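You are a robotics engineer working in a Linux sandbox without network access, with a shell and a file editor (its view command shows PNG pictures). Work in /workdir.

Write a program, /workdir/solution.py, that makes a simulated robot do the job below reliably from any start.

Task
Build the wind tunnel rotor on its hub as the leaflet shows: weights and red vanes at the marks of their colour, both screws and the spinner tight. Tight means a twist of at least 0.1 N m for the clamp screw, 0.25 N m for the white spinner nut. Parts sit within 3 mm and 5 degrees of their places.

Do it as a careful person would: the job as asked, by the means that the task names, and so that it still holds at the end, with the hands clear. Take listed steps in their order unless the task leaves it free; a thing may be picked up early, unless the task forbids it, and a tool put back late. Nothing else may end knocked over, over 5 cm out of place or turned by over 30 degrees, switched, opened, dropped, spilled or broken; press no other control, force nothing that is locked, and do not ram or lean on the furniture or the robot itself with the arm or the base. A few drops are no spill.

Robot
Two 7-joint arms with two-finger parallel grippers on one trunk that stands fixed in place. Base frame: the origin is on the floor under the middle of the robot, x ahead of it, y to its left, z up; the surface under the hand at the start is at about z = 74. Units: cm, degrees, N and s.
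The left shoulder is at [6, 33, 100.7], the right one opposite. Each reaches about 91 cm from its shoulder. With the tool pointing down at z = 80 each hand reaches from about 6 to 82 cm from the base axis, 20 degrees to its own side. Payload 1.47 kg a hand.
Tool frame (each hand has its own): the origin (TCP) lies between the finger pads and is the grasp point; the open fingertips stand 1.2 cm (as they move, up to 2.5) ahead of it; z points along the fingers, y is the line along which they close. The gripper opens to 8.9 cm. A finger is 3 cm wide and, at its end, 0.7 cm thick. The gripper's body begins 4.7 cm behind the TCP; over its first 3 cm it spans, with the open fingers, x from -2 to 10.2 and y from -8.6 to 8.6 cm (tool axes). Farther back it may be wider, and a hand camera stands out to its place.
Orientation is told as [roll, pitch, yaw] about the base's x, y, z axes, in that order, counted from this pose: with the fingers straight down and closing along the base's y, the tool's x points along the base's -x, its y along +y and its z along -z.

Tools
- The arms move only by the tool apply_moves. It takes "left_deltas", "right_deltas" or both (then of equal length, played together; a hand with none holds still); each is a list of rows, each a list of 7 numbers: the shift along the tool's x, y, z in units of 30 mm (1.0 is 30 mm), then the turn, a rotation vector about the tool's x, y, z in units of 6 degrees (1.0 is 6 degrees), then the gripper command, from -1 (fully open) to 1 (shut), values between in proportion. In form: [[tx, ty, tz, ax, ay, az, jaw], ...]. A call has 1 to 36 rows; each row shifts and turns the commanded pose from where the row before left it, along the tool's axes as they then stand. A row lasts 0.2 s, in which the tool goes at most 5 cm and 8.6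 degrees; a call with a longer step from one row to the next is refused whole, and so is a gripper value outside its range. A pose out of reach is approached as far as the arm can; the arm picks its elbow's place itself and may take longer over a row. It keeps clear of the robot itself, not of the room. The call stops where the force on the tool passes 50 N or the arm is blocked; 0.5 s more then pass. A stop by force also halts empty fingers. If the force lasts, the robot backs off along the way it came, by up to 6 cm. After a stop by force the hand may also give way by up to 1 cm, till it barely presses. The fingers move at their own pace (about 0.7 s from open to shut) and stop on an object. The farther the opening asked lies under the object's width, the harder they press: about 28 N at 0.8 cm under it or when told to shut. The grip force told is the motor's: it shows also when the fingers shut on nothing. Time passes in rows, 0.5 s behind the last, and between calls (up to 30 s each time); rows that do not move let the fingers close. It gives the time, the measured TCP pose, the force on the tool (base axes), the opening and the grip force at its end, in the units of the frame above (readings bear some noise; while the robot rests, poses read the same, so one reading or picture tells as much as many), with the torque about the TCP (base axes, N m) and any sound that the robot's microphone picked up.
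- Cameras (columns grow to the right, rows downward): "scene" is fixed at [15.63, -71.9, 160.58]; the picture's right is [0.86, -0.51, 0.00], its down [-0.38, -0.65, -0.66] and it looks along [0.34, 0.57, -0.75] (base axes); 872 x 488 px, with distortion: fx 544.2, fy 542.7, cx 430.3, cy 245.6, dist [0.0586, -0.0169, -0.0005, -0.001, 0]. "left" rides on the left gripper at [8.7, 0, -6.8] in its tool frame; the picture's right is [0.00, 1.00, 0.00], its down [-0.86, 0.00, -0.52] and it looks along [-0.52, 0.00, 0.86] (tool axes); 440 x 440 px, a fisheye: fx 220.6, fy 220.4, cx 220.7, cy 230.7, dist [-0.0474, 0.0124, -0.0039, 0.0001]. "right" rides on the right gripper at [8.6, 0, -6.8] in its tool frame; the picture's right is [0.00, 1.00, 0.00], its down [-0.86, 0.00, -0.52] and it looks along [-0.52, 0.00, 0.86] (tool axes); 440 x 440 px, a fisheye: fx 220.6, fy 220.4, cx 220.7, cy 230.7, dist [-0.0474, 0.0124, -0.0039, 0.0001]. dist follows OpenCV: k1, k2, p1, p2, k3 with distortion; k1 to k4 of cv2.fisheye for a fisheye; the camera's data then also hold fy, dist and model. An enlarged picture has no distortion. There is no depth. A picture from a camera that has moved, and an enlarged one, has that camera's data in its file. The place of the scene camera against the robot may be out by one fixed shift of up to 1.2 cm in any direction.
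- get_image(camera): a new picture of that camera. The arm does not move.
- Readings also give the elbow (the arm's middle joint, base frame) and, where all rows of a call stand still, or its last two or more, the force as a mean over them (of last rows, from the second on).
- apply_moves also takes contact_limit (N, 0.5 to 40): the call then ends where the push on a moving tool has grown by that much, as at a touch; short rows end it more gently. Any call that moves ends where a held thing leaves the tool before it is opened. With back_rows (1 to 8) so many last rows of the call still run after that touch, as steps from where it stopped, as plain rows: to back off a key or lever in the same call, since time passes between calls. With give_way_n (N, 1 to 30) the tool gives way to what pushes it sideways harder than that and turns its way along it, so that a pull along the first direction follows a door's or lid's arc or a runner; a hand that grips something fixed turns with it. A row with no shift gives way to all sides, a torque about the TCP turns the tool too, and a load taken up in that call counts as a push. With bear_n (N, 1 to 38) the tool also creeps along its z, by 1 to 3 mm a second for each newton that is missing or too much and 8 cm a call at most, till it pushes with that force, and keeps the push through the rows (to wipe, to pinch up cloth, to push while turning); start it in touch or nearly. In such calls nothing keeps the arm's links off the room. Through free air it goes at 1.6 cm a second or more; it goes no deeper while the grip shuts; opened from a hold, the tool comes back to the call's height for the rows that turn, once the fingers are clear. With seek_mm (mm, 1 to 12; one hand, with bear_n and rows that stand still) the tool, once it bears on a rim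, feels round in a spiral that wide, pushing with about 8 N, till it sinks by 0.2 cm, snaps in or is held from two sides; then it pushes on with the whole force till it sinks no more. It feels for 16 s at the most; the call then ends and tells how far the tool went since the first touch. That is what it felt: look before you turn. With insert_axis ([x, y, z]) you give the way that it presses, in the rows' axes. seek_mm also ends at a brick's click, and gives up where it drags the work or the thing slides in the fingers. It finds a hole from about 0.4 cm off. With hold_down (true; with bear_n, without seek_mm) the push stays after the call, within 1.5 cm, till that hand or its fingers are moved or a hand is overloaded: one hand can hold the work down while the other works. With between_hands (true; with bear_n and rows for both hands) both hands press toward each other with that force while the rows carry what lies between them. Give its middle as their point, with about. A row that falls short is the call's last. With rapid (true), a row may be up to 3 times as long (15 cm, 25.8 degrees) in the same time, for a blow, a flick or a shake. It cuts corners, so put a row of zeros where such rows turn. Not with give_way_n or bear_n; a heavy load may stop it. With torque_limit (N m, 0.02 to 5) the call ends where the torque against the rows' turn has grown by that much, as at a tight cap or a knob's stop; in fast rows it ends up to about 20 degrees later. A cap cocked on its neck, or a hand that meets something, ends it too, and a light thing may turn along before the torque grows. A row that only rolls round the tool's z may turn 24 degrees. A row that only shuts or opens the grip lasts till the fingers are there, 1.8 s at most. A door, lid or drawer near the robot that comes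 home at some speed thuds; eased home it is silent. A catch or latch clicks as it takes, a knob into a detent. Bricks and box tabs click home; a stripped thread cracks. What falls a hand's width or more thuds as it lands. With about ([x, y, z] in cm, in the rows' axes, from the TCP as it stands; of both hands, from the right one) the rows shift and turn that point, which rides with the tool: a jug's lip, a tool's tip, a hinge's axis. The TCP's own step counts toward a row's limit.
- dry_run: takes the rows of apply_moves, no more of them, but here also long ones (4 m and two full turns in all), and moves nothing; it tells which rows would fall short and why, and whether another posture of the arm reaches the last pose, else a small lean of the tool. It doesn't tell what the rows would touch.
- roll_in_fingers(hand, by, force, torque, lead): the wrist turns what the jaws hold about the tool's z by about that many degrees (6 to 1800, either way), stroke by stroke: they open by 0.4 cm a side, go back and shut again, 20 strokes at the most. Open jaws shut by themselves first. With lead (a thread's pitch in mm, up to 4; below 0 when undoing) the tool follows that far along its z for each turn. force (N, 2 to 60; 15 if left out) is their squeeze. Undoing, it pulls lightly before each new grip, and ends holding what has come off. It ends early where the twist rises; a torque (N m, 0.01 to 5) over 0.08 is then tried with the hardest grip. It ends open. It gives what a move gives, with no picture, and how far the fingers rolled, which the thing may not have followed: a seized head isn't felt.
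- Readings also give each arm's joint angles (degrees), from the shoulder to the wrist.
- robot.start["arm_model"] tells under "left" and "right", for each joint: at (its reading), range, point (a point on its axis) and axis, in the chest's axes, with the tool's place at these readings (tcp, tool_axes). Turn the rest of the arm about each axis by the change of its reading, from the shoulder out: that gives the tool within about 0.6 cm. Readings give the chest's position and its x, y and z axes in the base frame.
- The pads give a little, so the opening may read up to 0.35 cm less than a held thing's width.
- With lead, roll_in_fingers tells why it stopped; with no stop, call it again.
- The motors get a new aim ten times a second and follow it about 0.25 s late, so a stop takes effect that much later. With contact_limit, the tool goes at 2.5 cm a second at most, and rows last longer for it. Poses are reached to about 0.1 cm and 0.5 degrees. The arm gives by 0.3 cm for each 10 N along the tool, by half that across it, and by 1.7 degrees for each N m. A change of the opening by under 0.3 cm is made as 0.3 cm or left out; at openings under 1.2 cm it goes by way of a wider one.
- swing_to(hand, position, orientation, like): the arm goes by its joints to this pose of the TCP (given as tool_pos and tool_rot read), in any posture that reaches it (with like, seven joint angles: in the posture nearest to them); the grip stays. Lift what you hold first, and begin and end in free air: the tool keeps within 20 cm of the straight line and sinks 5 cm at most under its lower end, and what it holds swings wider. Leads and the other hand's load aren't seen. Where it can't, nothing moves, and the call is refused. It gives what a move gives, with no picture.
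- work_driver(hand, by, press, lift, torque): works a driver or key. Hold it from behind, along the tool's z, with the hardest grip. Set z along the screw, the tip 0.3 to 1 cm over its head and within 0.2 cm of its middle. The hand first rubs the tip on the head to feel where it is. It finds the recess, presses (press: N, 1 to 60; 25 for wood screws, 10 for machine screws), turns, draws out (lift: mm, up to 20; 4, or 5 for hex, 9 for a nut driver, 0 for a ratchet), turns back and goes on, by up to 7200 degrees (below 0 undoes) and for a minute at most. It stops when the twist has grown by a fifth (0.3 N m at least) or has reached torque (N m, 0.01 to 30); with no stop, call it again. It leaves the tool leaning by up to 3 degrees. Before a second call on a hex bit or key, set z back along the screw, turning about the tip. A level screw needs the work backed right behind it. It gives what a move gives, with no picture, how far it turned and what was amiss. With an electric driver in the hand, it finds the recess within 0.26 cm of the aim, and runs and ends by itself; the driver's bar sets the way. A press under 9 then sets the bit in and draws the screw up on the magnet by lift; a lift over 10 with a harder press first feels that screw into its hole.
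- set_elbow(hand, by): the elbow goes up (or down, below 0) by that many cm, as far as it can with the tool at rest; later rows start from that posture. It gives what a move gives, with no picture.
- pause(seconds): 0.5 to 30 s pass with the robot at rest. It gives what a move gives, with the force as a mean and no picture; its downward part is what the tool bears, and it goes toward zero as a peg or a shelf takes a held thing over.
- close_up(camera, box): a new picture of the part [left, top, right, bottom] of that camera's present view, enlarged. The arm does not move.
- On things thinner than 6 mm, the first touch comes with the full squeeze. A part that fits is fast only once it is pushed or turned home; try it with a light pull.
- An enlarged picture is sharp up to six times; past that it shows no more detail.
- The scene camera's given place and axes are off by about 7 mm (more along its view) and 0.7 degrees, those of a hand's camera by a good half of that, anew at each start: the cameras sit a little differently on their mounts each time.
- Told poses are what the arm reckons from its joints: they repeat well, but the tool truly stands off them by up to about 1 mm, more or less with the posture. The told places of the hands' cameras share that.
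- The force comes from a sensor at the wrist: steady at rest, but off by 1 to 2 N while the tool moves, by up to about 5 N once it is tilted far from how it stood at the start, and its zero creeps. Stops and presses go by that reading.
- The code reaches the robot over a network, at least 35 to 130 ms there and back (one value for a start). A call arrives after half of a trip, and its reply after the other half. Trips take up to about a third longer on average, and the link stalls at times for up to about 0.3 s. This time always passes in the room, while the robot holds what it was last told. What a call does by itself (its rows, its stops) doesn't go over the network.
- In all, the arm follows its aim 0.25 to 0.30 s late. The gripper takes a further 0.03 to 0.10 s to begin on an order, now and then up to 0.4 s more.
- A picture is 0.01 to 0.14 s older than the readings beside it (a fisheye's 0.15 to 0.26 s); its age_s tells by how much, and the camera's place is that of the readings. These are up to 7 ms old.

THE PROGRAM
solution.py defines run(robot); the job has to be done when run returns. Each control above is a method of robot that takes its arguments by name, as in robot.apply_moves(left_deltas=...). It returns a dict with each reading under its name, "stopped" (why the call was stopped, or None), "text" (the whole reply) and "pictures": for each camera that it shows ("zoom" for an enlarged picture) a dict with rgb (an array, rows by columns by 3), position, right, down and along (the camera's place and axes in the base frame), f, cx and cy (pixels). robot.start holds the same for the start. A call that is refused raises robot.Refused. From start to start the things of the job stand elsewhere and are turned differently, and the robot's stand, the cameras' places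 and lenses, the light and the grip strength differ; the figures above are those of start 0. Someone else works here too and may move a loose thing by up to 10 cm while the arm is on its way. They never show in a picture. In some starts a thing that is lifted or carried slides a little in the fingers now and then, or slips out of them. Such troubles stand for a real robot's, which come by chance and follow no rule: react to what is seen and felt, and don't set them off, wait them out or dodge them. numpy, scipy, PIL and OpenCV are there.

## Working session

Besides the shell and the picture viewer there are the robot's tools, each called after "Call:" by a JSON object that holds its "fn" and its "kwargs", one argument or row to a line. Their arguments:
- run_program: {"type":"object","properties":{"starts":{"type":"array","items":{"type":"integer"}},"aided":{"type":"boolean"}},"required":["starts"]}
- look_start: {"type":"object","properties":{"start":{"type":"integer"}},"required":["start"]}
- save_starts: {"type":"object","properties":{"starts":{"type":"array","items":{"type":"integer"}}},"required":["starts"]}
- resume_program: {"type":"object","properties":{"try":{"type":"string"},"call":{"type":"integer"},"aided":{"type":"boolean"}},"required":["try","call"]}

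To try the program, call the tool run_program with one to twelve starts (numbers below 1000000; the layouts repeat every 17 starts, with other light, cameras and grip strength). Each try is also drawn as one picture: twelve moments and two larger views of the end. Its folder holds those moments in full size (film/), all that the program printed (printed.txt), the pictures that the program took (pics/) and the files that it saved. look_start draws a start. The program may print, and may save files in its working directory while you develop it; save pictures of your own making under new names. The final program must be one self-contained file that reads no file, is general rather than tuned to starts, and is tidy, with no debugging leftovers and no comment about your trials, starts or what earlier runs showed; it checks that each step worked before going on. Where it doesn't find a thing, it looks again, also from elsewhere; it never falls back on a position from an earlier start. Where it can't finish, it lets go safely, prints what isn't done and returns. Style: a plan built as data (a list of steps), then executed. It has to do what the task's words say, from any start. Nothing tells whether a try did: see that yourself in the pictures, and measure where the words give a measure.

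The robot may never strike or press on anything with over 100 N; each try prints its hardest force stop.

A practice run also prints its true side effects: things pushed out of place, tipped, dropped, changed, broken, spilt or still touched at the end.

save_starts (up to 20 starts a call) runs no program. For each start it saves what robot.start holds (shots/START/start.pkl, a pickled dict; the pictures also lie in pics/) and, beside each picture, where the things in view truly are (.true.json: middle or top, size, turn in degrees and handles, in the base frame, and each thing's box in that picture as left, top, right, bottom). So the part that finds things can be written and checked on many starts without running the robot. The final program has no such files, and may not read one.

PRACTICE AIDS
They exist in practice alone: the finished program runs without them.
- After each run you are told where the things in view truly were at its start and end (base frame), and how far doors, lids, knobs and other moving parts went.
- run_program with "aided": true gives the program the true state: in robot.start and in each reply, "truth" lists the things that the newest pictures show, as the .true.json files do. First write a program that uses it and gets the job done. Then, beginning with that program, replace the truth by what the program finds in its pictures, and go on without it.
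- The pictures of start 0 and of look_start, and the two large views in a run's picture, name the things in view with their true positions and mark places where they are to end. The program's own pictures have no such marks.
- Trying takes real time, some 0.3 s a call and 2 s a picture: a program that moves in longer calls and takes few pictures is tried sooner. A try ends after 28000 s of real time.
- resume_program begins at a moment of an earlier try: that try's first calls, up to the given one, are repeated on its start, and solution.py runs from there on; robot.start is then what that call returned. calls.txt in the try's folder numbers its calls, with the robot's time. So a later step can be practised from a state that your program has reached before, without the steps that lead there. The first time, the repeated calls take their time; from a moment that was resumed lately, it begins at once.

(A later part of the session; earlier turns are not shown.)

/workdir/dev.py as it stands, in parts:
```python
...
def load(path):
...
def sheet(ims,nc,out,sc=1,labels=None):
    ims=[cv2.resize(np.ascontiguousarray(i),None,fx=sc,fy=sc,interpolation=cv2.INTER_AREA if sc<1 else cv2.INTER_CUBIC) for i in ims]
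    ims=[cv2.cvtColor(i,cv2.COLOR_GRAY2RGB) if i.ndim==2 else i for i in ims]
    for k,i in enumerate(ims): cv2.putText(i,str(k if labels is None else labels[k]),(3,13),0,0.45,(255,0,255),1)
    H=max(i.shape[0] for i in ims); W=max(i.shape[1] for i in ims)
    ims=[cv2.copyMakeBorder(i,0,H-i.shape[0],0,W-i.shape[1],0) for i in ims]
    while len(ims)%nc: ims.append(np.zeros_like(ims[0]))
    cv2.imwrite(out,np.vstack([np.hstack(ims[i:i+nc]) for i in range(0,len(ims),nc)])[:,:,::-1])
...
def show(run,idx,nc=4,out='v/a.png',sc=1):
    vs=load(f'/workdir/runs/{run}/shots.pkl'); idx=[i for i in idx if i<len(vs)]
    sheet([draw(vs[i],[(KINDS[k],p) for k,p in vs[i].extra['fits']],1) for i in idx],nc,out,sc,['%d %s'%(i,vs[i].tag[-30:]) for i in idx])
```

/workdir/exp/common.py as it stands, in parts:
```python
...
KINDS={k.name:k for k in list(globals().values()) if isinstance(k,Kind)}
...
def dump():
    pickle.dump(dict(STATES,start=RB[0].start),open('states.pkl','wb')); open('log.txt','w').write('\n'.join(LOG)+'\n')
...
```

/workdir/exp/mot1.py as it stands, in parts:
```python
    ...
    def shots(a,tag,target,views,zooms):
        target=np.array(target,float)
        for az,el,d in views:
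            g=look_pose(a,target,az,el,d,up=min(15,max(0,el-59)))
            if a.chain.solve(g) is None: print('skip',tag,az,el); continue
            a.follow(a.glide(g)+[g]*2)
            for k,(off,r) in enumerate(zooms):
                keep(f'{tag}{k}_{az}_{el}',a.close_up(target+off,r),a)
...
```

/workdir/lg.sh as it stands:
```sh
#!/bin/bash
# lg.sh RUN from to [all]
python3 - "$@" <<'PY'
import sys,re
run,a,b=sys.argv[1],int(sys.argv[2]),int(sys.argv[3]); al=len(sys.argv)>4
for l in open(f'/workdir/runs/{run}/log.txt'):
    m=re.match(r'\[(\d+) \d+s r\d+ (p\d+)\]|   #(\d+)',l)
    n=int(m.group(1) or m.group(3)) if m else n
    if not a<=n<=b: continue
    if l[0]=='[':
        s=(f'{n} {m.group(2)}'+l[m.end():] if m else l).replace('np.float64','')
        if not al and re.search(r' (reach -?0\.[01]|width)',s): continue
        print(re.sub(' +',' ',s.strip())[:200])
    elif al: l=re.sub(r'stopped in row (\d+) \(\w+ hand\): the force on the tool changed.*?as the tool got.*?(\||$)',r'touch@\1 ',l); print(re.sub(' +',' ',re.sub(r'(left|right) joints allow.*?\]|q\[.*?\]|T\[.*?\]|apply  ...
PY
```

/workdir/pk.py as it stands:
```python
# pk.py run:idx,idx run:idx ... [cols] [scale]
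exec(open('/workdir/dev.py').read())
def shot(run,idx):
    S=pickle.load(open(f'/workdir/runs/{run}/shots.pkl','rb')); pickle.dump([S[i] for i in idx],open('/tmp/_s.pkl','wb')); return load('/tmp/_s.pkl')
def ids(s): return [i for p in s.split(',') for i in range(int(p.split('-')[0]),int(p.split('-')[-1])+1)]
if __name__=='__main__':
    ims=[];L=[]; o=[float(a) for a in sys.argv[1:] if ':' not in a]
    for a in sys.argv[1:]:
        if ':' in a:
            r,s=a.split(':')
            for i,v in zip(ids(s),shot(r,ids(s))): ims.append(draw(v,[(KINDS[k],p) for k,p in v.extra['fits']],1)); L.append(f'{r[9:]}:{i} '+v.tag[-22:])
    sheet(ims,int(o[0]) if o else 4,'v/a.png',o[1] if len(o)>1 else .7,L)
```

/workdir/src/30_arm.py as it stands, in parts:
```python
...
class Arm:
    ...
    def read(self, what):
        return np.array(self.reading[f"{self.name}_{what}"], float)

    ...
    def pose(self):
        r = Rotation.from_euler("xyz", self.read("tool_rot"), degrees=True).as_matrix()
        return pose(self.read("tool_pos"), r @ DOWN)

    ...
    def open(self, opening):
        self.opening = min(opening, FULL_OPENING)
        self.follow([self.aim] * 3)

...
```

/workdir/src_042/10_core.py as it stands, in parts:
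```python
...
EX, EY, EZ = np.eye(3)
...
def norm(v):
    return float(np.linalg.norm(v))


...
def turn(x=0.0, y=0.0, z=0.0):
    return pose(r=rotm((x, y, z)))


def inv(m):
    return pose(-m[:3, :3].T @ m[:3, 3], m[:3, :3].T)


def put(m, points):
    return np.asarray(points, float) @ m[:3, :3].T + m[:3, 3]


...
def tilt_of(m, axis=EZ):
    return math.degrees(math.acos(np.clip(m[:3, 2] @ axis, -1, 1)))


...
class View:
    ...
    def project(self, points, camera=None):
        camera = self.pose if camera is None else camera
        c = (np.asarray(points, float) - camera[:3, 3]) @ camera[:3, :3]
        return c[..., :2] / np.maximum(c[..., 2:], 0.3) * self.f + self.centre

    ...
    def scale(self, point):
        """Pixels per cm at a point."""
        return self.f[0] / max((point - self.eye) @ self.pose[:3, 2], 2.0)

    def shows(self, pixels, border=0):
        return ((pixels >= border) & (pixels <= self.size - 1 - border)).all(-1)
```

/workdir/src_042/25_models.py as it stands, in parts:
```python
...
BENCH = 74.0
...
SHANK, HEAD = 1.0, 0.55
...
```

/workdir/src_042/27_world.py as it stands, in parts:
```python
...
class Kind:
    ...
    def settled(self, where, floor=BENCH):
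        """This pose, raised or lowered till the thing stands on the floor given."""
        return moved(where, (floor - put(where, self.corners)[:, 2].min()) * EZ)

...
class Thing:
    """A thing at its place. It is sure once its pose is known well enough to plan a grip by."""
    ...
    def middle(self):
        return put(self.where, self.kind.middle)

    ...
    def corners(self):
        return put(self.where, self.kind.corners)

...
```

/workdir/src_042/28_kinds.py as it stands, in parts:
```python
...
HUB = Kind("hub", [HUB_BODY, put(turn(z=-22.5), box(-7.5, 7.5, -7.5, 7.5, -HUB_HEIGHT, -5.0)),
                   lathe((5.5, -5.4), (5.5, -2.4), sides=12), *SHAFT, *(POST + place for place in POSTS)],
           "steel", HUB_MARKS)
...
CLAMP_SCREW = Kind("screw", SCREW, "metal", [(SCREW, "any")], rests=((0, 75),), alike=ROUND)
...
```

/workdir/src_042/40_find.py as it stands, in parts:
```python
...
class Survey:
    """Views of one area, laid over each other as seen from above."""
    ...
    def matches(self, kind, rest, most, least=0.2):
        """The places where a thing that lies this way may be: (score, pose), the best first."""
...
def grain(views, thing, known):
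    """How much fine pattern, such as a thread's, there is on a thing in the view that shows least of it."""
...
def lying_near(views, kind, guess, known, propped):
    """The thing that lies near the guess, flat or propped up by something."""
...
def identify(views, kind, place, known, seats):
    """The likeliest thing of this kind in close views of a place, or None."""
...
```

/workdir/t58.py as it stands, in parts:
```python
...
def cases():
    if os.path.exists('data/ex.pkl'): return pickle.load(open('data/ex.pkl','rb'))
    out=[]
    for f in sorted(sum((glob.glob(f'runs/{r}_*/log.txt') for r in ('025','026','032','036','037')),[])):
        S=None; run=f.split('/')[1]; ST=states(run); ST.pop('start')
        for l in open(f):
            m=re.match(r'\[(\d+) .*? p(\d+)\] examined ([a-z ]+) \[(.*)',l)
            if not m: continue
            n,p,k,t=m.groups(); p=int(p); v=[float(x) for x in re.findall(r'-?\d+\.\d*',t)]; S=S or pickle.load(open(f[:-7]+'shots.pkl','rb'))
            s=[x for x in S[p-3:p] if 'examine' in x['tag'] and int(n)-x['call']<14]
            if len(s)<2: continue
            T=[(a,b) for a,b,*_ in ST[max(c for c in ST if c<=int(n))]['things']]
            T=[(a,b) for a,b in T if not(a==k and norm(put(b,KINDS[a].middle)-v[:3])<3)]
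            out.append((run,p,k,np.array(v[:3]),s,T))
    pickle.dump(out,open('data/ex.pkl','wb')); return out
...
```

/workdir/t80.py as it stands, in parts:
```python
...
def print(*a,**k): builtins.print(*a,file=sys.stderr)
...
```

```bash
cd /workdir && export OMP_NUM_THREADS=1 && python3 pk.py 042_start118:147-153,166,198-201,208-210,227-229 6 0.6; ./lg.sh 042_start118 872 892 a | cut -c1-220
```

```text
 #872 r 5 contact_limit: 25 p[50.91 -6.93 87.53] r[-0.1 -7.7 86.0] F[0.2 -0.7 -1.2] w1.61 g27.9 | stops so far: 1 the hardest at 59 N
872 p147 TROUBLE fit screw 2 the screw does not go into its place
 #873 r 5 contact_limit: 25 p[50.94 -6.94 89.11] r[-0.1 -7.7 86.0] F[-0.2 -0.5 -1.2] w1.61 g27.4 | stops so far: 1 the hardest at 59 N
 #874 r 26 p[49.94 -38.02 80.98] r[0.1 -0.5 173.4] F[-0.1 -1.0 -0.7] w1.61 g28.1 | stops so far: 1 the hardest at 59 N
 #875 r 16 contact_limit: 4.0 p[49.9 -38.05 76.57] r[-0.2 -0.2 173.4] F[-0.5 -1.3 -0.2] w1.61 g27.6 touch@14 stops so far: 1 the hardest at 59 N | touch@14
 #876 r 3 p[49.9 -38.05 76.57] r[-0.2 -0.2 173.4] F[-0.3 -1.1 -0.5] w2.16 g0.0 | stops so far: 1 the hardest at 59 N
 #877 r 5 p[49.91 -38.04 84.1] r[-0.2 -0.1 173.4] F[-0.2 -1.0 -0.7] w2.16 g0.0 | stops so far: 1 the hardest at 59 N
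877 p147 STEP fit screw 2
 #878 r 7 p[49.52 -38.2 82.1] r[0.0 0.0 128.6] F[-0.1 -1.1 -0.8] w8.84 g0.0 | stops so far: 1 the hardest at 59 N
 #879 r 1 p[49.52 -38.22 82.12] r[0.0 0.0 128.6] F[-0.2 -1.1 -0.7] w8.84 g0.2 | stops so far: 1 the hardest at 59 N
 #881 r 4 p[44.68 -32.18 82.77] r[-0.1 15.2 128.6] F[-0.7 -1.3 -0.4] w8.84 g0.1 | stops so far: 1 the hardest at 59 N
 #882 r 1 p[44.7 -32.2 82.77] r[-0.1 15.1 128.6] F[-0.7 -1.3 -0.3] w8.84 g0.1 | stops so far: 1 the hardest at 59 N
 #884 r 29 p[49.88 -39.52 83.51] r[-0.1 0.0 -51.5] F[0.0 -1.2 -0.7] w8.84 g0.1 | stops so far: 1 the hardest at 59 N
 #885 r 1 p[49.88 -39.51 83.52] r[-0.1 0.0 -51.6] F[-0.1 -1.0 -0.6] w8.84 g0.0 | stops so far: 1 the hardest at 59 N
886 p150 examined screw [ 48.89 -37.84 74.38] [0.38 0.2 0.08] 75.00 0.86
886 p150 route screw [ 49.27 -37.64 74.46] [('right', 0.58, 2.1), ('left', 1.08, 3.9)]
 #887 r 31 p[49.94 -36.18 84.12] r[0.2 0.2 65.0] F[0.1 -1.0 -1.0] w1.56 g0.1 | stops so far: 1 the hardest at 59 N
888 p151 sight screw [ 0.11 -0.1 ] 3.33 0.90
 #889 r 18 contact_limit: 4.0 p[50.11 -36.27 77.17] r[0.0 -0.1 68.1] F[-0.8 -0.9 1.6] w1.56 g0.1 touch@17 stops so far: 1 the hardest at 59 N | touch@17
889 p151 reach 0.64 [-0.02 -0.09 -0.64]
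889 p151 TROUBLE fit screw 2 the fingers met something on their way to the screw
 #890 r 6 p[49.99 -36.24 84.63] r[-0.1 0.0 68.1] F[0.0 -0.6 -0.7] w1.56 g0.1 | stops so far: 1 the hardest at 59 N
890 p151 STEP fit screw 2
 #891 r 5 p[50.58 -34.7 84.98] r[-10.7 -10.5 39.9] F[-0.5 -0.9 -1.1] w8.89 g0.0 | stops so far: 1 the hardest at 59 N
 #892 r 1 p[50.59 -34.71 84.98] r[-10.7 -10.5 39.9] F[-0.6 -1.0 -1.0] w8.89 g0.1 | stops so far: 1 the hardest at 59 N
```

View /workdir/v/a.png

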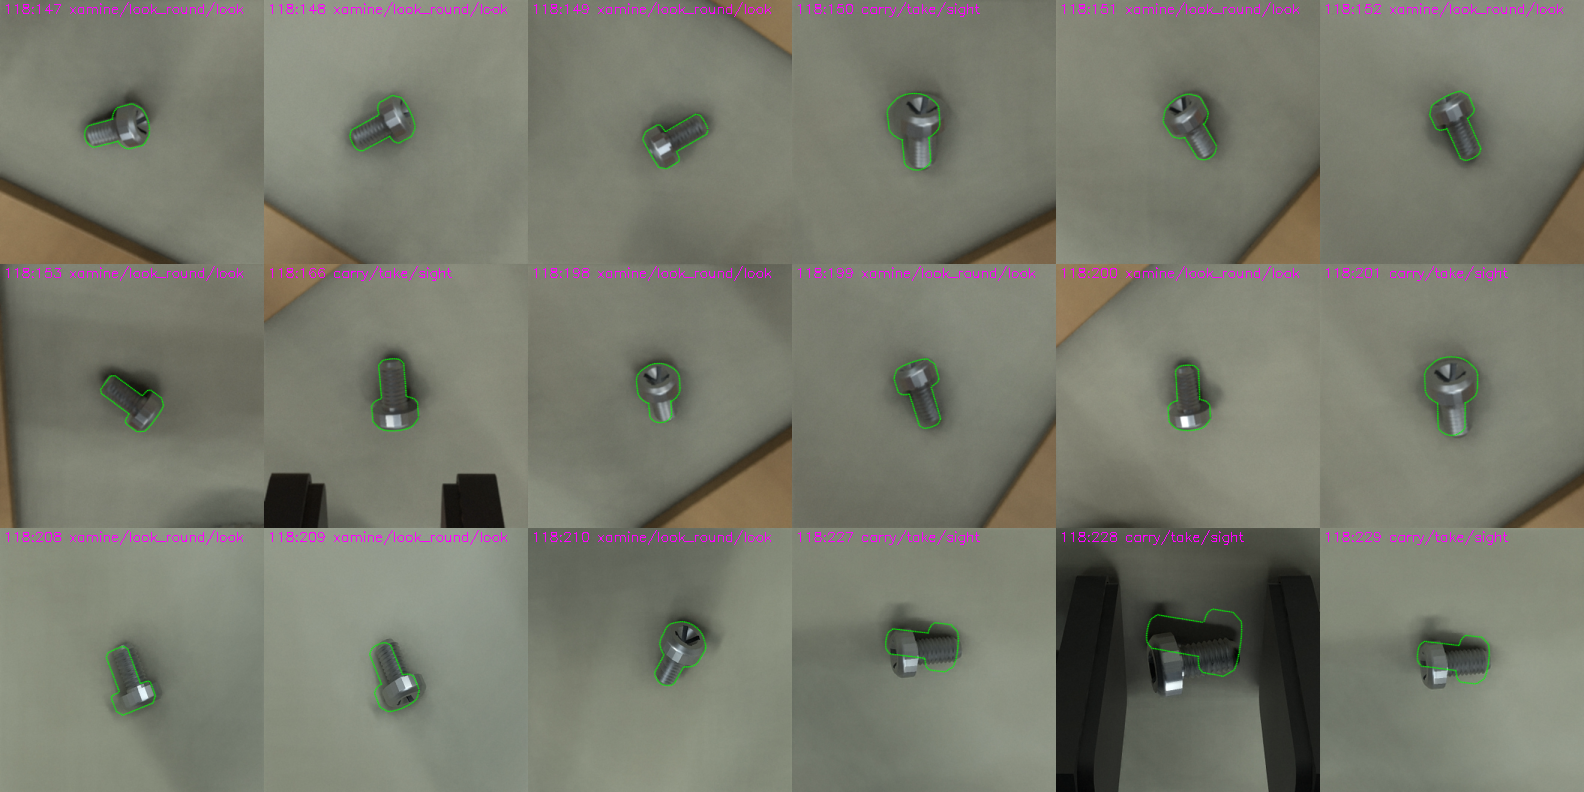

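```bash
cd /workdir && sed -n 100,190p src/55_routes.py; grep -n "def matches" -A28 src/40_find.py; grep -n "def grain" -A16 src/40_find.py
```

```text
                    return [(start, forth[0]), (forth[1], back[0]), (back[1], end)]
        return None

    def meeting(self, thing, giver, held, wanted):
        """The stances of both arms in which one can take a thing from the other, or None."""
        taker, things = self.other(giver), self.obstacles(thing)

        def is_clear(stance):
            tools = [stance.where @ stance.grip.tool @ shift(z=-d) for d in (0, HOVER)]
            points = hand(round(stance.grip.width + stance.grip.play, 1)).skin
            return clearance(things, points, tools, 2.5, 2.5) >= 2.5 and self.elbow_room(stance.arm, tools, 3) >= 3
        for like in pairings(thing.kind, held, wanted):
            a, b = held.tool[:3, 2], (like @ wanted.tool)[:3, 2]
            up, left = -unit(a + b), unit(b - a) * giver.side
            level = pose(r=np.array([np.cross(left, up), left, up])) @ pose(-put(held.tool, (0, 0, 2)))
            for height, place, lean, yaw in itertools.product(
                    (9, 14, 22), self.free_places(thing, MIDDLE, 4.0, 5), (0, 20), (0, -25, 25)):
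                where = pose(place + height * EZ) @ turn(z=yaw) @ turn(y=-lean) @ level
                both = Stance(0, giver, held, where), Stance(0, taker, wanted, where @ like)
                if clearance(things, thing.kind.skin, [where], 2.5) >= 2.5 and all(map(is_clear, both)):
                    return both
        return None

    def free_places(self, thing, near, room, most, apart=8.0):
        """Places on the bare bench with so much room round them, those near this point and off the edge first."""
        survey = self.survey
        bare = cv2.morphologyEx(survey.bare, cv2.MORPH_CLOSE, np.ones((45, 45))) & survey.bench
        for other in self.obstacles(thing):
            cv2.fillConvexPoly(bare, cv2.convexHull(survey.cells(other.corners)), 0)
        free, inside = (cv2.distanceTransform(m, cv2.DIST_L2, 5)[::4, ::4] * survey.CELL for m in (bare, survey.bench))
        rows, columns = np.nonzero(free > room)
        spots, places = np.c_[survey.low + 4 * survey.CELL * np.c_[columns, rows], np.full(len(rows), BENCH)], []
        cost = np.linalg.norm(spots[:, :2] - near, axis=1) + 2.5 * np.maximum(EDGE_MARGIN - inside[rows, columns], 0)
        spots = spots[np.argsort(cost)]
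        while len(spots) and len(places) < most:
            places.append(spots[0])
            spots = spots[np.linalg.norm(spots - spots[0], axis=1) > apart]
        return places

    def resting_poses(self, thing, near):
        """For one free place after the other, clear of where the blades will be: how a thing could rest there."""
        kind, hub = thing.kind, self.hub[:3, 3]
        rest = max(kind.rests, key=lambda r: r[2, :3] @ thing.where[2, :3])
        if kind.round and tilt_of(thing.where) > 45:
            rest = kind.rests[-1]
        turned = [turn(z=yaw) @ rest for yaw in range(0, 360, 360 if tilt_of(rest) < 1 else 45)]
        return [[moved(r, (place - put(r, kind.middle)) * (1, 1, 0)) for r in turned]
                for place in self.free_places(thing, near, kind.radius + 2.5, 30, 6.0)
                if norm((place - hub)[:2]) > SWEEP + kind.radius + 2]

    def lay_downs(self, thing, arm, grip, near):
        """The stances in which an arm with this grip can set a thing down."""
        for poses in self.resting_poses(thing, near):
            found = (self.stance(arm, thing, where, grip) for where in poses)
            yield from sorted(filter(None, found), key=lambda s: s.cost)[:2]

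    def plain_way_down(self, arm):
        """Where a load that sits askew ends up if the fingers, pointing down, take it to the bench at a free place."""
        for place in self.free_places(arm.load, (50, 20 * arm.side), arm.load.kind.radius + 3, 20):
            tool = upright(place, arm.bearing(place) + 180)
            tools = [moved(tool, (d - clearance([], arm.skin, [tool])) * EZ) for d in (0, 4, HOVER)]
            if clearance(self.obstacles(), arm.skin, tools, floor=0) >= 1 and self.elbow_room(arm, tools) >= 1:
                return tools[0] @ inv(arm.grip.tool)
        raise Trouble(f"there is no free place for the {arm.load.kind.name}")

    def routes_aside(self, thing):
        """Routes to free places on the bench: by one hand, or else by both."""
        for start in self.stances(thing, thing.where, sum(GRIPS[thing.kind], SPARE_GRIPS[thing.kind]))[:4]:
            for end in itertools.islice(self.lay_downs(thing, start.arm, start.grip, MIDDLE), 24):
                yield [(start, end)]
        yield from filter(None, (self.route(thing, poses[0]) for poses in self.resting_poses(thing, MIDDLE)[:4]))

    def detour(self, thing, seat=None):
        """A route to a handy place on the bench, one with a route to the seat if that is given, or None."""
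        for route in self.routes_aside(thing):
            was, thing.where = thing.where, route[-1][1].where
            onward = self.is_handy(thing, Thing(ROTOR, self.hub)) and (seat is None or self.route(thing, seat))
            thing.where = was
            if onward:
                return route
        return None


@functools.lru_cache(maxsize=None)
def pairings(kind, held, wanted):
    """The like turns of a thing at which a second hand has room beside the one that holds it."""
    taking = hand(round(wanted.width + wanted.play, 1)).skin
    giving = [Thing(hand(round(held.width + extra, 1)), held.tool) for extra in (0, RELEASE)]
    likes = [like for like in (ROUND[::6] if kind.round else kind.alike) if clearance(
        giving, taking, [like @ wanted.tool @ shift(z=-d) for d in (0, 3, HOVER)], floor=-np.inf) > 0.1]
    return sorted(likes, key=lambda like: round(abs((like @ wanted.tool)[:3, 1] @ held.tool[:3, 1]), 1))
83:    def matches(self, kind, rest, most, least=0.2):
84-        """The places where a thing that lies this way may be: (score, pose), the best first."""
85-        mark = kind.marked(rest)
86-        middle = middle_of(mark)
87-        reach = np.linalg.norm((np.vstack(mark) - middle)[:, :2], axis=1).max()
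88-        colour, seen = self.plan(kind.colour, middle[2])
89-        around = colour = colour + 0.3 * (1 - seen)
90-        if kind.colour == "metal" and self.floor == BENCH:
91-            # Shadows look like metal too, but have no bare bench round them.
92-            around = np.maximum(colour, 1.5 * self.plan("clutter", middle[2])[0] + 1 - seen)
93-        rim = cv2.getStructuringElement(cv2.MORPH_ELLIPSE, (2 * int(2.5 + reach / 4) + 1,) * 2)
94-        circular = kind is CLAMP or kind.round and tilt_of(rest) < 1
95-        yaws = np.arange(0, 360, 360 if circular else min(30, round(45 / reach)))
96-        best, best_yaw = np.zeros_like(colour), np.zeros_like(colour)
97-        for yaw in yaws:
98-            inside = self.stencil(placed(turn(z=yaw) @ pose(-middle), mark), reach + 2.5)
99-            band = cv2.dilate(inside, rim) - inside
100-            score = cv2.filter2D(colour, -1, inside / inside.sum()) - cv2.filter2D(around, -1, band / band.sum())
101-            best_yaw[score > best] = yaw
102-            best = np.maximum(best, score)
103-        peaks = itertools.islice(self.peaks(best * self.bench, middle[2], 1.2 + 0.3 * reach), most)
104-        return [(score, pose(place) @ turn(z=best_yaw.T[tuple(self.cells(place))]) @ pose(-middle) @ rest)
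105-                for score, place in peaks if score > least]
106-
107-
108-def spot_hub(survey):
109-    """The best match for the hub's coloured marks: (score up to 1, pose)."""
110-    top = BENCH + HUB_HEIGHT
111-    red, vivid, white = (survey.plan(colour, top)[0] for colour in ("red", "vivid", "white"))
140:def grain(views, thing, known):
141-    """How much fine pattern, such as a thread's, there is on a thing in the view that shows least of it."""
142-    grains = []
143-    for view in best_views(views, thing.middle):
144-        scale, light = view.scale(thing.middle), np.log(tints(view)[3] + 0.1)
145-        inside = cv2.erode(silhouette(view, thing.pieces), np.ones((int(0.25 * scale),) * 2)) > 0
146-        if inside.any() and exposure([view], thing, known) > 0.7:
147-            fine, coarse = (cv2.GaussianBlur(light, (0, 0), blur * scale) for blur in (0.012, 0.05))
148-            grains.append(np.median(np.abs(fine - coarse)[inside]))
149-    return min(grains, default=0.0)
150-
151-
152-def exposure(views, thing, known):
153-    """The share of a thing that the known ones do not hide in these views."""
154-    points = put(thing.where, thing.kind.skin[:, :3])
155-    return float(np.mean([~np.any([other.hides(points, view.eye) for other in known], 0) for view in views] or 0))
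156-
```

```bash
cd /workdir && export OMP_NUM_THREADS=1 && sed -i "s/('025','026','032','036','037')/('025','026','032','036','037','038','041','042')/" t58.py && mv data/ex.pkl data/ex_old.pkl && cat > t82.py <<'E'
exec(open('t58.py').read().split("\nif __name")[0])
C=[c for c in cases() if c[2]=='screw']
print(len(C))
for run,p,k,place,s,T in C:
    if not (run in('042_start109','042_start120') and (norm(place[:2]-(70.5,-22))<2 or norm(place[:2]-(77,-29))<2)): continue
    f='/tmp/_e%d.pkl'%os.getpid(); pickle.dump(s,open(f,'wb')); V=load(f); K=[Thing(KINDS[a],w) for a,w in T]; kind=CLAMP_SCREW
    b=identify(V,kind,place,K,[])
    half=kind.radius+6
    sv=Survey(V,place[:2]-half,place[:2]+half,[t for t in K if t.kind is not HUB])
    out=[]
    for tilt in (0,180):
      for sc,w in sv.matches(kind,kind.settled(turn(y=tilt),BENCH),2):
        t=lying_near(V,kind,w,K,False); out.append((tilt,round(sc,2),t.middle.round(2),round(t.quality,2),round(grain(V,t,K),3)))
    print(run,p,b and (b.middle,round(tilt_of(b.where)),round(b.quality,2)),out)
E
time python3 t82.py 2>&1 | sed 's/np.float[0-9]*//g; s/array//g'
```

```text
270
042_start109 178 (([ 70.4 , -22.21,  74.46]), 75, (0.04)) [(0, 0.7, ([ 70.47, -22.14,  74.78]), 0.82, (0.029)), (180, 0.7, ([ 70.4 , -22.16,  74.77]), 0.62, (0.016))]
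042_start109 184 (([ 70.78, -22.12,  74.46]), 75, (0.0)) [(0, 0.63, ([ 70.44, -22.17,  74.78]), 0.78, (0.025)), (180, 0.66, ([ 70.41, -22.07,  74.77]), 0.65, (0.018))]
042_start109 227 (([ 70.91, -22.38,  74.46]), 75, (0.13)) [(0, 0.64, ([ 70.55, -22.08,  74.78]), 0.76, (0.03)), (180, 0.66, ([ 70.55, -22.1 ,  74.77]), 0.68, (0.02))]
042_start109 233 (([ 70.69, -22.24,  74.46]), 75, (0.07)) [(0, 0.73, ([ 70.53, -22.13,  74.78]), 0.77, (0.028)), (180, 0.73, ([ 70.41, -22.12,  74.77]), 0.66, (0.014)), (180, 0.21, ([ 71.62, -26.2 ,  74.77]), 0.15, (0.009))]
042_start109 290 (([ 70.36, -22.15,  74.46]), 75, (0.21)) [(0, 0.64, ([ 70.56, -21.91,  74.78]), 0.72, (0.054)), (180, 0.64, ([ 70.73, -21.73,  74.77]), 0.69, (0.017))]
042_start109 296 (([ 70.29, -22.05,  74.46]), 75, (0.46)) [(0, 0.6, ([ 70.54, -22.02,  74.78]), 0.65, (0.058)), (180, 0.6, ([ 70.63, -21.81,  74.77]), 0.74, (0.023))]
042_start109 340 (([ 71.33, -22.02,  74.46]), 75, (0.84)) [(0, 0.67, ([ 71.55, -21.95,  74.78]), 0.56, (0.017)), (180, 0.67, ([ 71.66, -22.16,  74.77]), 0.77, (0.036))]
042_start120 137 (([ 77.3 , -29.42,  74.46]), 75, (0.2)) [(0, 0.69, ([ 77.19, -29.12,  74.78]), 0.78, (0.038)), (180, 0.69, ([ 76.97, -28.97,  74.77]), 0.67, (0.022))]
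042_start120 143 (([ 77.36, -29.46,  74.46]), 75, (0.14)) [(0, 0.63, ([ 77.16, -29.13,  74.78]), 0.81, (0.035)), (180, 0.65, ([ 77.09, -28.98,  74.77]), 0.66, (0.022))]
042_start120 184 (([ 77.4 , -29.45,  74.46]), 75, (0.1)) [(0, 0.71, ([ 77.17, -29.12,  74.78]), 0.78, (0.034)), (180, 0.74, ([ 77.06, -28.99,  74.77]), 0.64, (0.023))]
042_start120 190 (([ 77.35, -29.43,  74.46]), 75, (0.15)) [(0, 0.64, ([ 77.18, -29.12,  74.78]), 0.79, (0.033)), (180, 0.67, ([ 77.09, -29.01,  74.77]), 0.6, (0.025))]
042_start120 239 (([ 77.46, -28.9 ,  74.46]), 75, (0.2)) [(0, 0.7, ([ 77.2 , -29.01,  74.78]), 0.8, (0.053)), (180, 0.71, ([ 77.01, -28.82,  74.77]), 0.65, (0.023))]
042_start120 245 (([ 77.51, -28.88,  74.46]), 75, (0.23)) [(0, 0.63, ([ 77.19, -29.02,  74.78]), 0.79, (0.052)), (180, 0.65, ([ 77.06, -28.84,  74.77]), 0.68, (0.026))]
042_start120 300 (([ 77.03, -29.26,  74.46]), 75, (0.13)) [(0, 0.74, ([ 77.09, -29.11,  74.78]), 0.86, (0.06)), (180, 0.74, ([ 77.19, -28.91,  74.77]), 0.68, (0.023))]
real	0m21.409s
user	0m20.875s
sys	0m0.996s
```

```bash
cd /workdir && export OMP_NUM_THREADS=1 && cat > t83.py <<'E'
exec(open('t58.py').read().split("\nif __name")[0])
C=[c for c in cases() if c[2]=='screw'][int(sys.argv[1])::2]
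Q=[]
def on_end(views, screw, known):
    neck, floor = pose(put(screw.where, SHANK * EZ)), screw.corners[:, 2].min()
    Q[:]=[(round(t.quality,2),round(grain(views,t,known),3)) for t in (lying_near(views, screw.kind, screw.kind.settled(neck @ turn(y=tilt), floor), known, False) for tilt in (0, 180))]
    return []
for run,p,k,place,s,T in C:
    f='/tmp/_e%d.pkl'%os.getpid(); pickle.dump(s,open(f,'wb')); V=load(f); K=[Thing(KINDS[a],w) for a,w in T]; kind=CLAMP_SCREW
    Q[:]=[]
    b=identify(V,kind,place,K,[])
    if Q and (Q[0][0]>.6 or Q[1][0]>.8): print(run,p,b.middle,round(tilt_of(b.where)),round(b.quality,2),Q,flush=True)
E
(python3 t83.py 0 > o1.txt 2>&1 & python3 t83.py 1 > o2.txt 2>&1; wait); sort o1.txt o2.txt | sed 's/np.float[0-9]*//g; s/array//g; s/[()]//g'
```

```text
025_start19 126 [62.15  0.29 82.81] 75 0.68 [0.69, 0.037, 0.71, 0.035]
025_start19 150 [59.6  -0.51 81.09] 75 0.13 [0.65, 0.009, 0.68, 0.007]
032_start48 124 [37.92 -1.08 74.46] 75 0.66 [0.65, 0.027, 0.77, 0.03]
036_start3 91 [48.36 20.52 74.46] 75 0.55 [0.62, 0.008, 0.81, 0.031]
036_start56 108 [ 60.43 -16.1   82.82] 75 0.38 [0.6, 0.094, 0.85, 0.072]
036_start56 113 [ 47.64 -29.42  74.46] 75 0.57 [0.95, 0.083, 0.76, 0.043]
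036_start56 118 [ 47.63 -29.51  74.46] 75 0.5 [0.96, 0.081, 0.74, 0.042]
036_start56 124 [ 47.66 -29.37  74.46] 75 0.42 [0.92, 0.078, 0.73, 0.037]
036_start67 100 [50.47  1.26 82.83] 75 0.69 [0.51, 0.081, 0.85, 0.068]
036_start67 84 [ 53.44 -19.5   74.46] 75 0.67 [0.68, 0.015, 0.83, 0.036]
037_start70 122 [56.48 10.46 82.82] 75 0.21 [0.52, 0.087, 0.81, 0.069]
037_start76 135 [43.05  5.99 74.46] 75 0.57 [0.63, 0.02, 0.76, 0.035]
037_start79 193 [46.72 -9.74 82.82] 51 0.53 [0.66, 0.077, 0.9, 0.0]
038_start84 411 [55.12 -8.67 81.7 ] 73 0.22 [0.76, 0.007, 0.64, 0.0]
038_start91 114 [45.36  3.22 74.46] 75 0.68 [0.64, 0.007, 0.64, 0.037]
041_start101 146 [ 37.5  -27.49  77.06] 75 0.03 [0.61, 0.021, 0.49, 0.023]
041_start101 153 [43.3  -6.31 82.88] 75 0.44 [0.67, 0.03, 0.7, 0.017]
041_start101 193 [44.08 -7.26 82.88] 75 0.23 [0.72, 0.024, 0.57, 0.028]
041_start101 213 [43.92 -7.07 82.63] 79 0.12 [0.67, 0.02, 0.51, 0.011]
041_start101 216 [58.31  0.17 81.16] 75 0.62 [0.9, 0.028, 0.77, 0.035]
041_start101 219 [58.58 -3.61 81.77] 61 0.32 [0.72, 0.012, 0.73, 0.024]
041_start97 147 [56.49 -2.01 74.46] 75 0.23 [0.95, 0.039, 0.73, 0.037]
041_start99 126 [38.03 -0.95 74.46] 75 0.57 [0.58, 0.036, 0.84, 0.026]
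041_start99 132 [37.93 -1.02 74.46] 75 0.72 [0.57, 0.035, 0.82, 0.023]
041_start99 89 [45.84 -1.7  74.46] 75 0.73 [0.61, 0.027, 0.7, 0.027]
042_start104 121 [56.23  9.76 82.8 ] 75 0.47 [0.71, 0.102, 0.79, 0.088]
042_start109 178 [ 70.4  -22.21  74.46] 75 0.04 [0.81, 0.029, 0.63, 0.017]
042_start109 184 [ 70.78 -22.12  74.46] 75 0.0 [0.78, 0.025, 0.62, 0.014]
042_start109 190 [ 51.22 -13.92  81.93] 75 0.18 [0.76, 0.016, 0.82, 0.014]
042_start109 227 [ 70.91 -22.38  74.46] 75 0.13 [0.78, 0.03, 0.69, 0.02]
042_start109 233 [ 70.69 -22.24  74.46] 75 0.07 [0.79, 0.026, 0.66, 0.015]
042_start109 244 [ 52.36 -13.81  82.8 ] 75 0.32 [0.61, 0.04, 0.5, 0.037]
042_start109 290 [ 70.36 -22.15  74.46] 75 0.21 [0.76, 0.052, 0.69, 0.017]
042_start109 296 [ 70.29 -22.05  74.46] 75 0.46 [0.67, 0.058, 0.7, 0.016]
042_start109 347 [61.75 13.76 74.46] 75 0.63 [0.64, 0.021, 0.81, 0.029]
042_start109 355 [50.05 -9.82 82.83] 54 0.32 [0.53, 0.065, 0.84, 0.07]
042_start116 135 [53.21 14.04 74.46] 75 0.58 [0.61, 0.02, 0.82, 0.024]
042_start118 211 [70.27  3.37 74.46] 75 0.4 [0.7, 0.017, 0.7, 0.025]
042_start118 221 [54.3   5.96 82.81] 75 0.21 [0.66, 0.014, 0.8, 0.016]
042_start120 137 [ 77.3  -29.42  74.46] 75 0.2 [0.8, 0.038, 0.68, 0.023]
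042_start120 143 [ 77.36 -29.46  74.46] 75 0.14 [0.81, 0.035, 0.62, 0.022]
042_start120 146 [ 64.87 -16.22  82.77] 75 0.04 [0.66, 0.02, 0.79, 0.031]
042_start120 184 [ 77.4  -29.45  74.46] 75 0.1 [0.78, 0.034, 0.66, 0.023]
042_start120 190 [ 77.35 -29.43  74.46] 75 0.15 [0.78, 0.033, 0.61, 0.026]
042_start120 239 [ 77.46 -28.9   74.46] 75 0.2 [0.82, 0.052, 0.69, 0.027]
042_start120 245 [ 77.51 -28.88  74.46] 75 0.23 [0.81, 0.047, 0.64, 0.026]
042_start120 248 [ 63.76 -19.49  82.36] 76 0.38 [0.67, 0.027, 0.0, 0.0]
042_start120 260 [53.09 -8.12 81.22] 78 0.48 [0.72, 0.02, 0.62, 0.027]
042_start120 263 [57.54 -7.42 82.98] 74 0.09 [0.0, 0.0, 0.86, 0.015]
042_start120 300 [ 77.03 -29.26  74.46] 75 0.13 [0.86, 0.06, 0.64, 0.024]
```

```bash
cd /workdir && ./lg.sh 042_start108 770 783 a | cut -c1-170; ./lg.sh 042_start108 666 782 | grep -v insert; grep -h "\] aim" runs/04[12]*/log.txt runs/038*/log.txt | awk '{print $NF}' | sort | tr '\n' ' '; export OMP_NUM_THREADS=1;  python3 pk.py 042_start108:149,151,152 042_start109:363 4 0.9
```

```text
 #770 r 14 contact_limit: 2.5 p[59.8 -7.47 86.32] r[0.2 -22.2 65.9] F[0.6 0.6 1.6] w1.05 g27.6 touch@8 touch@8
770 p137 insert screw 0.51 [0.6 0.6 1.6] [-0.27 0.15]
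 #771 r 6 contact_limit: 6 p[59.83 -7.51 87.16] r[0.1 -22.2 65.9] F[0.8 0.8 1.0] w1.05 g28.1 
 #772 r 3 p[59.85 -7.72 86.7] r[-0.1 -22.6 66.6] F[0.8 2.1 1.4] w1.05 g27.8 
 #773 r 14 contact_limit: 2.5 p[59.88 -7.72 86.68] r[-0.1 -22.6 66.5] F[0.9 2.0 1.5] w1.05 g28.0 touch@4 touch@4
773 p137 insert screw 0.87 [0.9 2. 1.5] [-0.19 -0.1 ]
 #774 r 6 contact_limit: 6 p[59.81 -7.81 87.54] r[-0.1 -22.6 66.5] F[0.9 0.7 1.1] w1.05 g27.5 
 #775 r 3 p[60.04 -7.87 86.9] r[-0.3 -22.6 66.2] F[1.7 3.3 3.6] w1.05 g27.7 
 #776 r 2 p[60.07 -7.85 86.76] r[0.2 -22.2 65.7] F[1.2 3.6 4.9] w1.05 g28.4 
 #777 r 2 p[60.07 -7.83 86.75] r[0.1 -22.6 66.0] F[2.1 4.4 4.3] w1.05 g28.1 
 #778 r 2 p[60.07 -7.83 86.74] r[0.1 -22.6 66.1] F[0.8 4.9 5.7] w1.05 g28.3 
 #779 r 14 contact_limit: 2.5 p[60.11 -7.82 86.7] r[0.0 -22.6 66.3] F[2.0 3.7 2.1] w1.05 g27.9 touch@3 touch@3
779 p137 insert screw 0.89 [2. 3.7 2.1] [ 0.04 -0.2 ]
 #780 r 6 contact_limit: 6 p[60.07 -7.88 86.87] r[0.0 -22.4 66.6] F[2.4 4.1 1.5] w1.05 g27.7 touch@4 touch@4
 #781 r 3 p[60.04 -7.87 86.87] r[0.0 -22.3 66.2] F[0.4 4.6 2.2] w1.65 g0.1 
 #782 r 5 p[58.91 -10.77 93.76] r[0.0 -22.4 66.0] F[0.4 0.8 1.3] w1.68 g0.1 
782 p137 STEP fit screw 2
782 p137 route screw [57.75 18.92 75.84] [('left', 1.08, 7.6)]
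 #783 r 19 p[32.95 -44.98 113.84] r[-0.3 -0.3 159.6] F[0.3 -0.4 0.3] w1.68 g0.0 
666 p135 handover [-0.01 -0.08 -0.09] [ 0.03 -0.63 -0.04] 0.98
675 p135 stands out 0.13
677 p136 gauged [ 0.19 0.04 -0. ] 2.51 1.00
730 p136 stands out 0.14
732 p137 gauged [ 0.08 -0.01 -0. ] 4.41 1.00
782 p137 STEP fit screw 2
782 p137 route screw [57.75 18.92 75.84] [('left', 1.08, 7.6)]
0.32 0.52 0.55 0.81 0.81 0.81 0.81 0.84 0.84 0.84 0.84 0.84 0.87 0.87 0.87 0.87 0.87 0.87 0.87 0.90 0.90 0.90 0.90 0.90 0.90 0.90 0.90 0.90 0.90 0.94 0.94 0.94 0.94 0.94 0.94 0.94 0.94 0.94 0.94 0.94 0.94 0.94 0.94 0.97 0.97 0.97 0.97 0.97 0.97 0.97 0.97 0.97 0.97 0.97 0.97 0.97 0.97 0.97 0.97 0.97 0.97 0.97 0.97 1.00 1.00 1.00 1.00 1.00 1.00 1.00 
```

View /workdir/v/a.png

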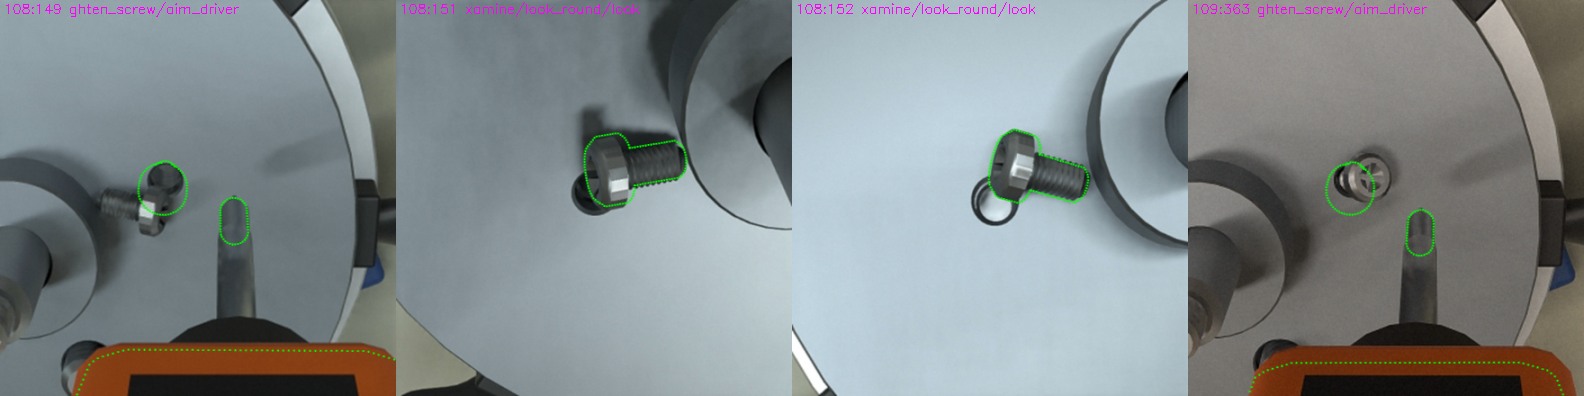

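```bash
cd /workdir && ./lg.sh 042_start109 790 796 a | cut -c1-170; python3 - <<'E'
import re,glob
# pull tests: rise and force change at the pull after a screw peck
rows=[]
for d in sorted(glob.glob('/workdir/runs/04[12]_*')):
    L=open(d+'/log.txt').read().split('\n')
    for i,l in enumerate(L):
        if '] insert screw' in l:
            g=lambda s,k:[float(x) for x in re.search(k+r'\[(.*?)\]',s).group(1).split(',')]
            j=i+1
            while j<len(L) and not re.search(r"contact_limit': 6\b",L[j]): j+=1
            if j>=len(L) or j>i+8: continue
            prev=[x for x in L[:j] if x.startswith('   #')][-1]
            rise=g(L[j],' p')[2]-g(prev,' p')[2]
            if rise<0.45: rows.append((d.split('/')[-1],l.split()[0],l.split('screw')[1].split()[0],round(rise,2),[round(a-b,1) for a,b in zip(g(L[j],'F'),g(prev,'F'))],re.findall(r'changed by[^,;|]*',L[j])))
for r in rows: print(*r)
E
```

```text
790 p170 gauged [ 0.01 0.09 -0. ] 3.91 0.75
 #791 r 2 p[48.2 -2.31 86.74] r[0.2 11.1 -59.3] F[-0.7 -0.5 0.0] w1.04 g27.8 
 #792 r 15 contact_limit: 2.5 p[48.25 -2.28 85.7] r[0.2 11.1 -59.3] F[-0.8 -0.4 0.0] w1.04 g27.9 touch@13 touch@13
792 p170 insert screw -0.09 [-0.8 -0.4 0. ] [0.06 0. ]
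 #793 r 6 contact_limit: 6 p[48.25 -2.28 85.74] r[0.2 11.2 -59.3] F[-0.7 -0.6 -0.2] w1.04 g28.5 touch@4 touch@4
 #794 r 3 p[48.23 -2.28 85.69] r[0.2 11.2 -59.3] F[-0.6 -0.6 -0.2] w1.65 g0.0 
 #795 r 6 p[48.9 -3.55 93.01] r[0.2 11.1 -59.4] F[-0.9 -0.6 0.0] w1.65 g0.0 
795 p170 STEP fit screw 2
795 p170 route screw [45.94 23.75 75.88] [('right', 1.08, 2.6)]
 #796 r 19 p[45.49 23.68 86.02] r[-0.2 0.3 2.5] F[-0.6 -0.4 -0.1] w2.03 g0.0 
041_start100 [597 0.07 -0.01 [0.3, -0.2, 0.0] ['changed by as much as was asked', 'changed by as much as was asked']
041_start100 [610 0.03 -0.01 [-0.3, -0.3, -0.6] ['changed by as much as was asked', 'changed by as much as was asked']
041_start101 [735 0.08 0.02 [-0.3, 0.9, 0.8] ['changed by as much as was asked', 'changed by as much as was asked']
041_start102 [646 0.04 0.0 [-1.4, 0.4, 0.7] ['changed by as much as was asked', 'changed by as much as was asked']
041_start102 [660 0.04 0.0 [0.0, -0.3, -0.1] ['changed by as much as was asked', 'changed by as much as was asked']
041_start103 [668 -0.01 0.0 [0.5, -0.1, 0.0] ['changed by as much as was asked', 'changed by as much as was asked']
041_start103 [684 0.04 -0.04 [0.1, -0.1, -0.5] ['changed by as much as was asked', 'changed by as much as was asked']
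041_start92 [686 -0.01 -0.01 [-0.3, 0.5, 0.0] ['changed by as much as was asked', 'changed by as much as was asked']
041_start93 [683 0.07 0.01 [-0.5, 0.6, -0.4] ['changed by as much as was asked', 'changed by as much as was asked']
041_start93 [696 0.01 0.0 [-0.9, 0.0, 0.2] ['changed by as much as was asked', 'changed by as much as was asked']
041_start94 [572 0.02 0.01 [-0.5, -0.6, -0.5] ['changed by as much as was asked', 'changed by as much as was asked']
041_start94 [588 0.06 0.01 [0.3, 0.0, 0.0] ['changed by as much as was asked', 'changed by as much as was asked']
041_start95 [663 -0.02 0.01 [-0.7, 0.1, 0.1] ['changed by as much as was asked', 'changed by as much as was asked']
041_start95 [695 -0.02 -0.05 [-0.5, -0.4, -0.8] ['changed by as much as was asked', 'changed by as much as was asked']
041_start96 [546 -0.12 -0.01 [-0.1, -0.5, -0.1] ['changed by as much as was asked', 'changed by as much as was asked']
041_start96 [562 -0.10 0.01 [-0.3, -0.3, -0.4] ['changed by as much as was asked', 'changed by as much as was asked']
041_start97 [640 -0.05 0.01 [0.6, 0.0, 0.3] ['changed by as much as was asked', 'changed by as much as was asked']
041_start97 [826 0.10 -0.13 [-2.5, -1.7, -0.3] ['changed by as much as was asked', 'changed by as much as was asked']
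041_start98 [624 -0.10 -0.01 [-0.2, 0.0, 0.6] ['changed by as much as was asked', 'changed by as much as was asked']
041_start98 [645 0.01 -0.01 [0.8, -0.8, -1.0] ['changed by as much as was asked', 'changed by as much as was asked']
041_start99 [649 0.02 -0.03 [-0.4, -0.3, -0.3] ['changed by as much as was asked', 'changed by as much as was asked']
041_start99 [668 -0.16 0.05 [0.4, -0.4, 0.1] ['changed by as much as was asked', 'changed by as much as was asked']
042_start104 [608 -0.19 -0.02 [0.6, 2.2, -0.4] ['changed by as much as was asked', 'changed by as much as was asked']
042_start105 [687 -0.27 0.0 [-1.4, -0.7, 0.5] ['changed by as much as was asked', 'changed by as much as was asked']
042_start105 [706 -0.17 -0.08 [0.2, -1.1, -0.8] ['changed by as much as was asked', 'changed by as much as was asked']
042_start106 [607 -0.20 0.01 [-0.3, -0.8, -0.4] ['changed by as much as was asked', 'changed by as much as was asked']
042_start106 [652 -0.21 -0.01 [-0.3, 0.1, 0.2] ['changed by as much as was asked', 'changed by as much as was asked']
042_start107 [638 -0.04 0.04 [0.0, 0.1, 0.2] ['changed by as much as was asked', 'changed by as much as was asked']
042_start107 [657 -0.22 0.01 [1.1, 0.9, 0.5] ['changed by as much as was asked', 'changed by as much as was asked']
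042_start108 [779 0.89 0.17 [0.4, 0.4, -0.6] ['changed by as much as was asked', 'changed by as much as was asked']
042_start108 [800 0.20 0.16 [-1.3, 6.4, 2.7] ['changed by as much as was asked', 'changed by as much as was asked']
042_start108 [938 -0.06 -0.04 [0.5, 0.0, -0.3] ['changed by as much as was asked', 'changed by as much as was asked']
042_start109 [792 -0.09 0.04 [0.1, -0.2, -0.2] ['changed by as much as was asked', 'changed by as much as was asked']
042_start110 [616 -0.20 -0.03 [-1.3, 0.1, -0.9] ['changed by as much as was asked', 'changed by as much as was asked']
042_start110 [690 -0.16 0.0 [-1.0, 0.4, -0.6] ['changed by as much as was asked', 'changed by as much as was asked']
042_start111 [595 -0.17 0.0 [0.1, 0.1, -0.5] ['changed by as much as was asked', 'changed by as much as was asked']
042_start111 [619 -0.16 0.01 [0.6, -0.2, -0.1] ['changed by as much as was asked', 'changed by as much as was asked']
042_start112 [580 -0.18 -0.01 [-0.6, -0.7, 0.5] ['changed by as much as was asked', 'changed by as much as was asked']
042_start112 [598 -0.20 -0.01 [0.4, -0.7, -0.1] ['changed by as much as was asked', 'changed by as much as was asked']
042_start116 [842 -0.11 0.0 [0.0, 0.3, 0.0] ['changed by as much as was asked', 'changed by as much as was asked']
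042_start116 [916 -0.04 0.03 [-0.6, 0.0, -0.7] ['changed by as much as was asked', 'changed by as much as was asked']
042_start118 [703 -0.11 0.0 [-1.8, 1.7, -0.4] ['changed by as much as was asked', 'changed by as much as was asked']
042_start118 [1344 0.06 0.21 [-3.0, 0.9, 3.9] ['changed by as much as was asked', 'changed by as much as was asked']
042_start120 [711 -0.15 0.01 [0.4, 0.2, -0.4] ['changed by as much as was asked', 'changed by as much as was asked']
042_start120 [1456 -0.30 -0.01 [-0.7, 0.5, -0.4] ['changed by as much as was asked', 'changed by as much as was asked']
```

```bash
cd /workdir && export OMP_NUM_THREADS=1 && cat > t84.py <<'E'
exec(open('dev.py').read())
run='042_start109'
V=load(f'runs/{run}/shots.pkl'); P=np.array([49.0,-2.6,82.8]); ims=[];lab=[]
for i,v in enumerate(V):
    if i<168: continue
    q=v.project(P[None])[0]
    if v.shows(q) and (put(inv(v.pose),P)[2]>3):
        r=int(v.scale(P)*2.2); x,y=map(int,q); im=cv2.copyMakeBorder(v.rgb,r,r,r,r,0)[y:y+2*r,x:x+2*r]
        ims.append(cv2.resize(im,(160,160),interpolation=cv2.INTER_CUBIC)); lab.append(i)
sheet(ims,9,'v/a.png',1,lab)
E
python3 t84.py
```

```text
(no output)
```

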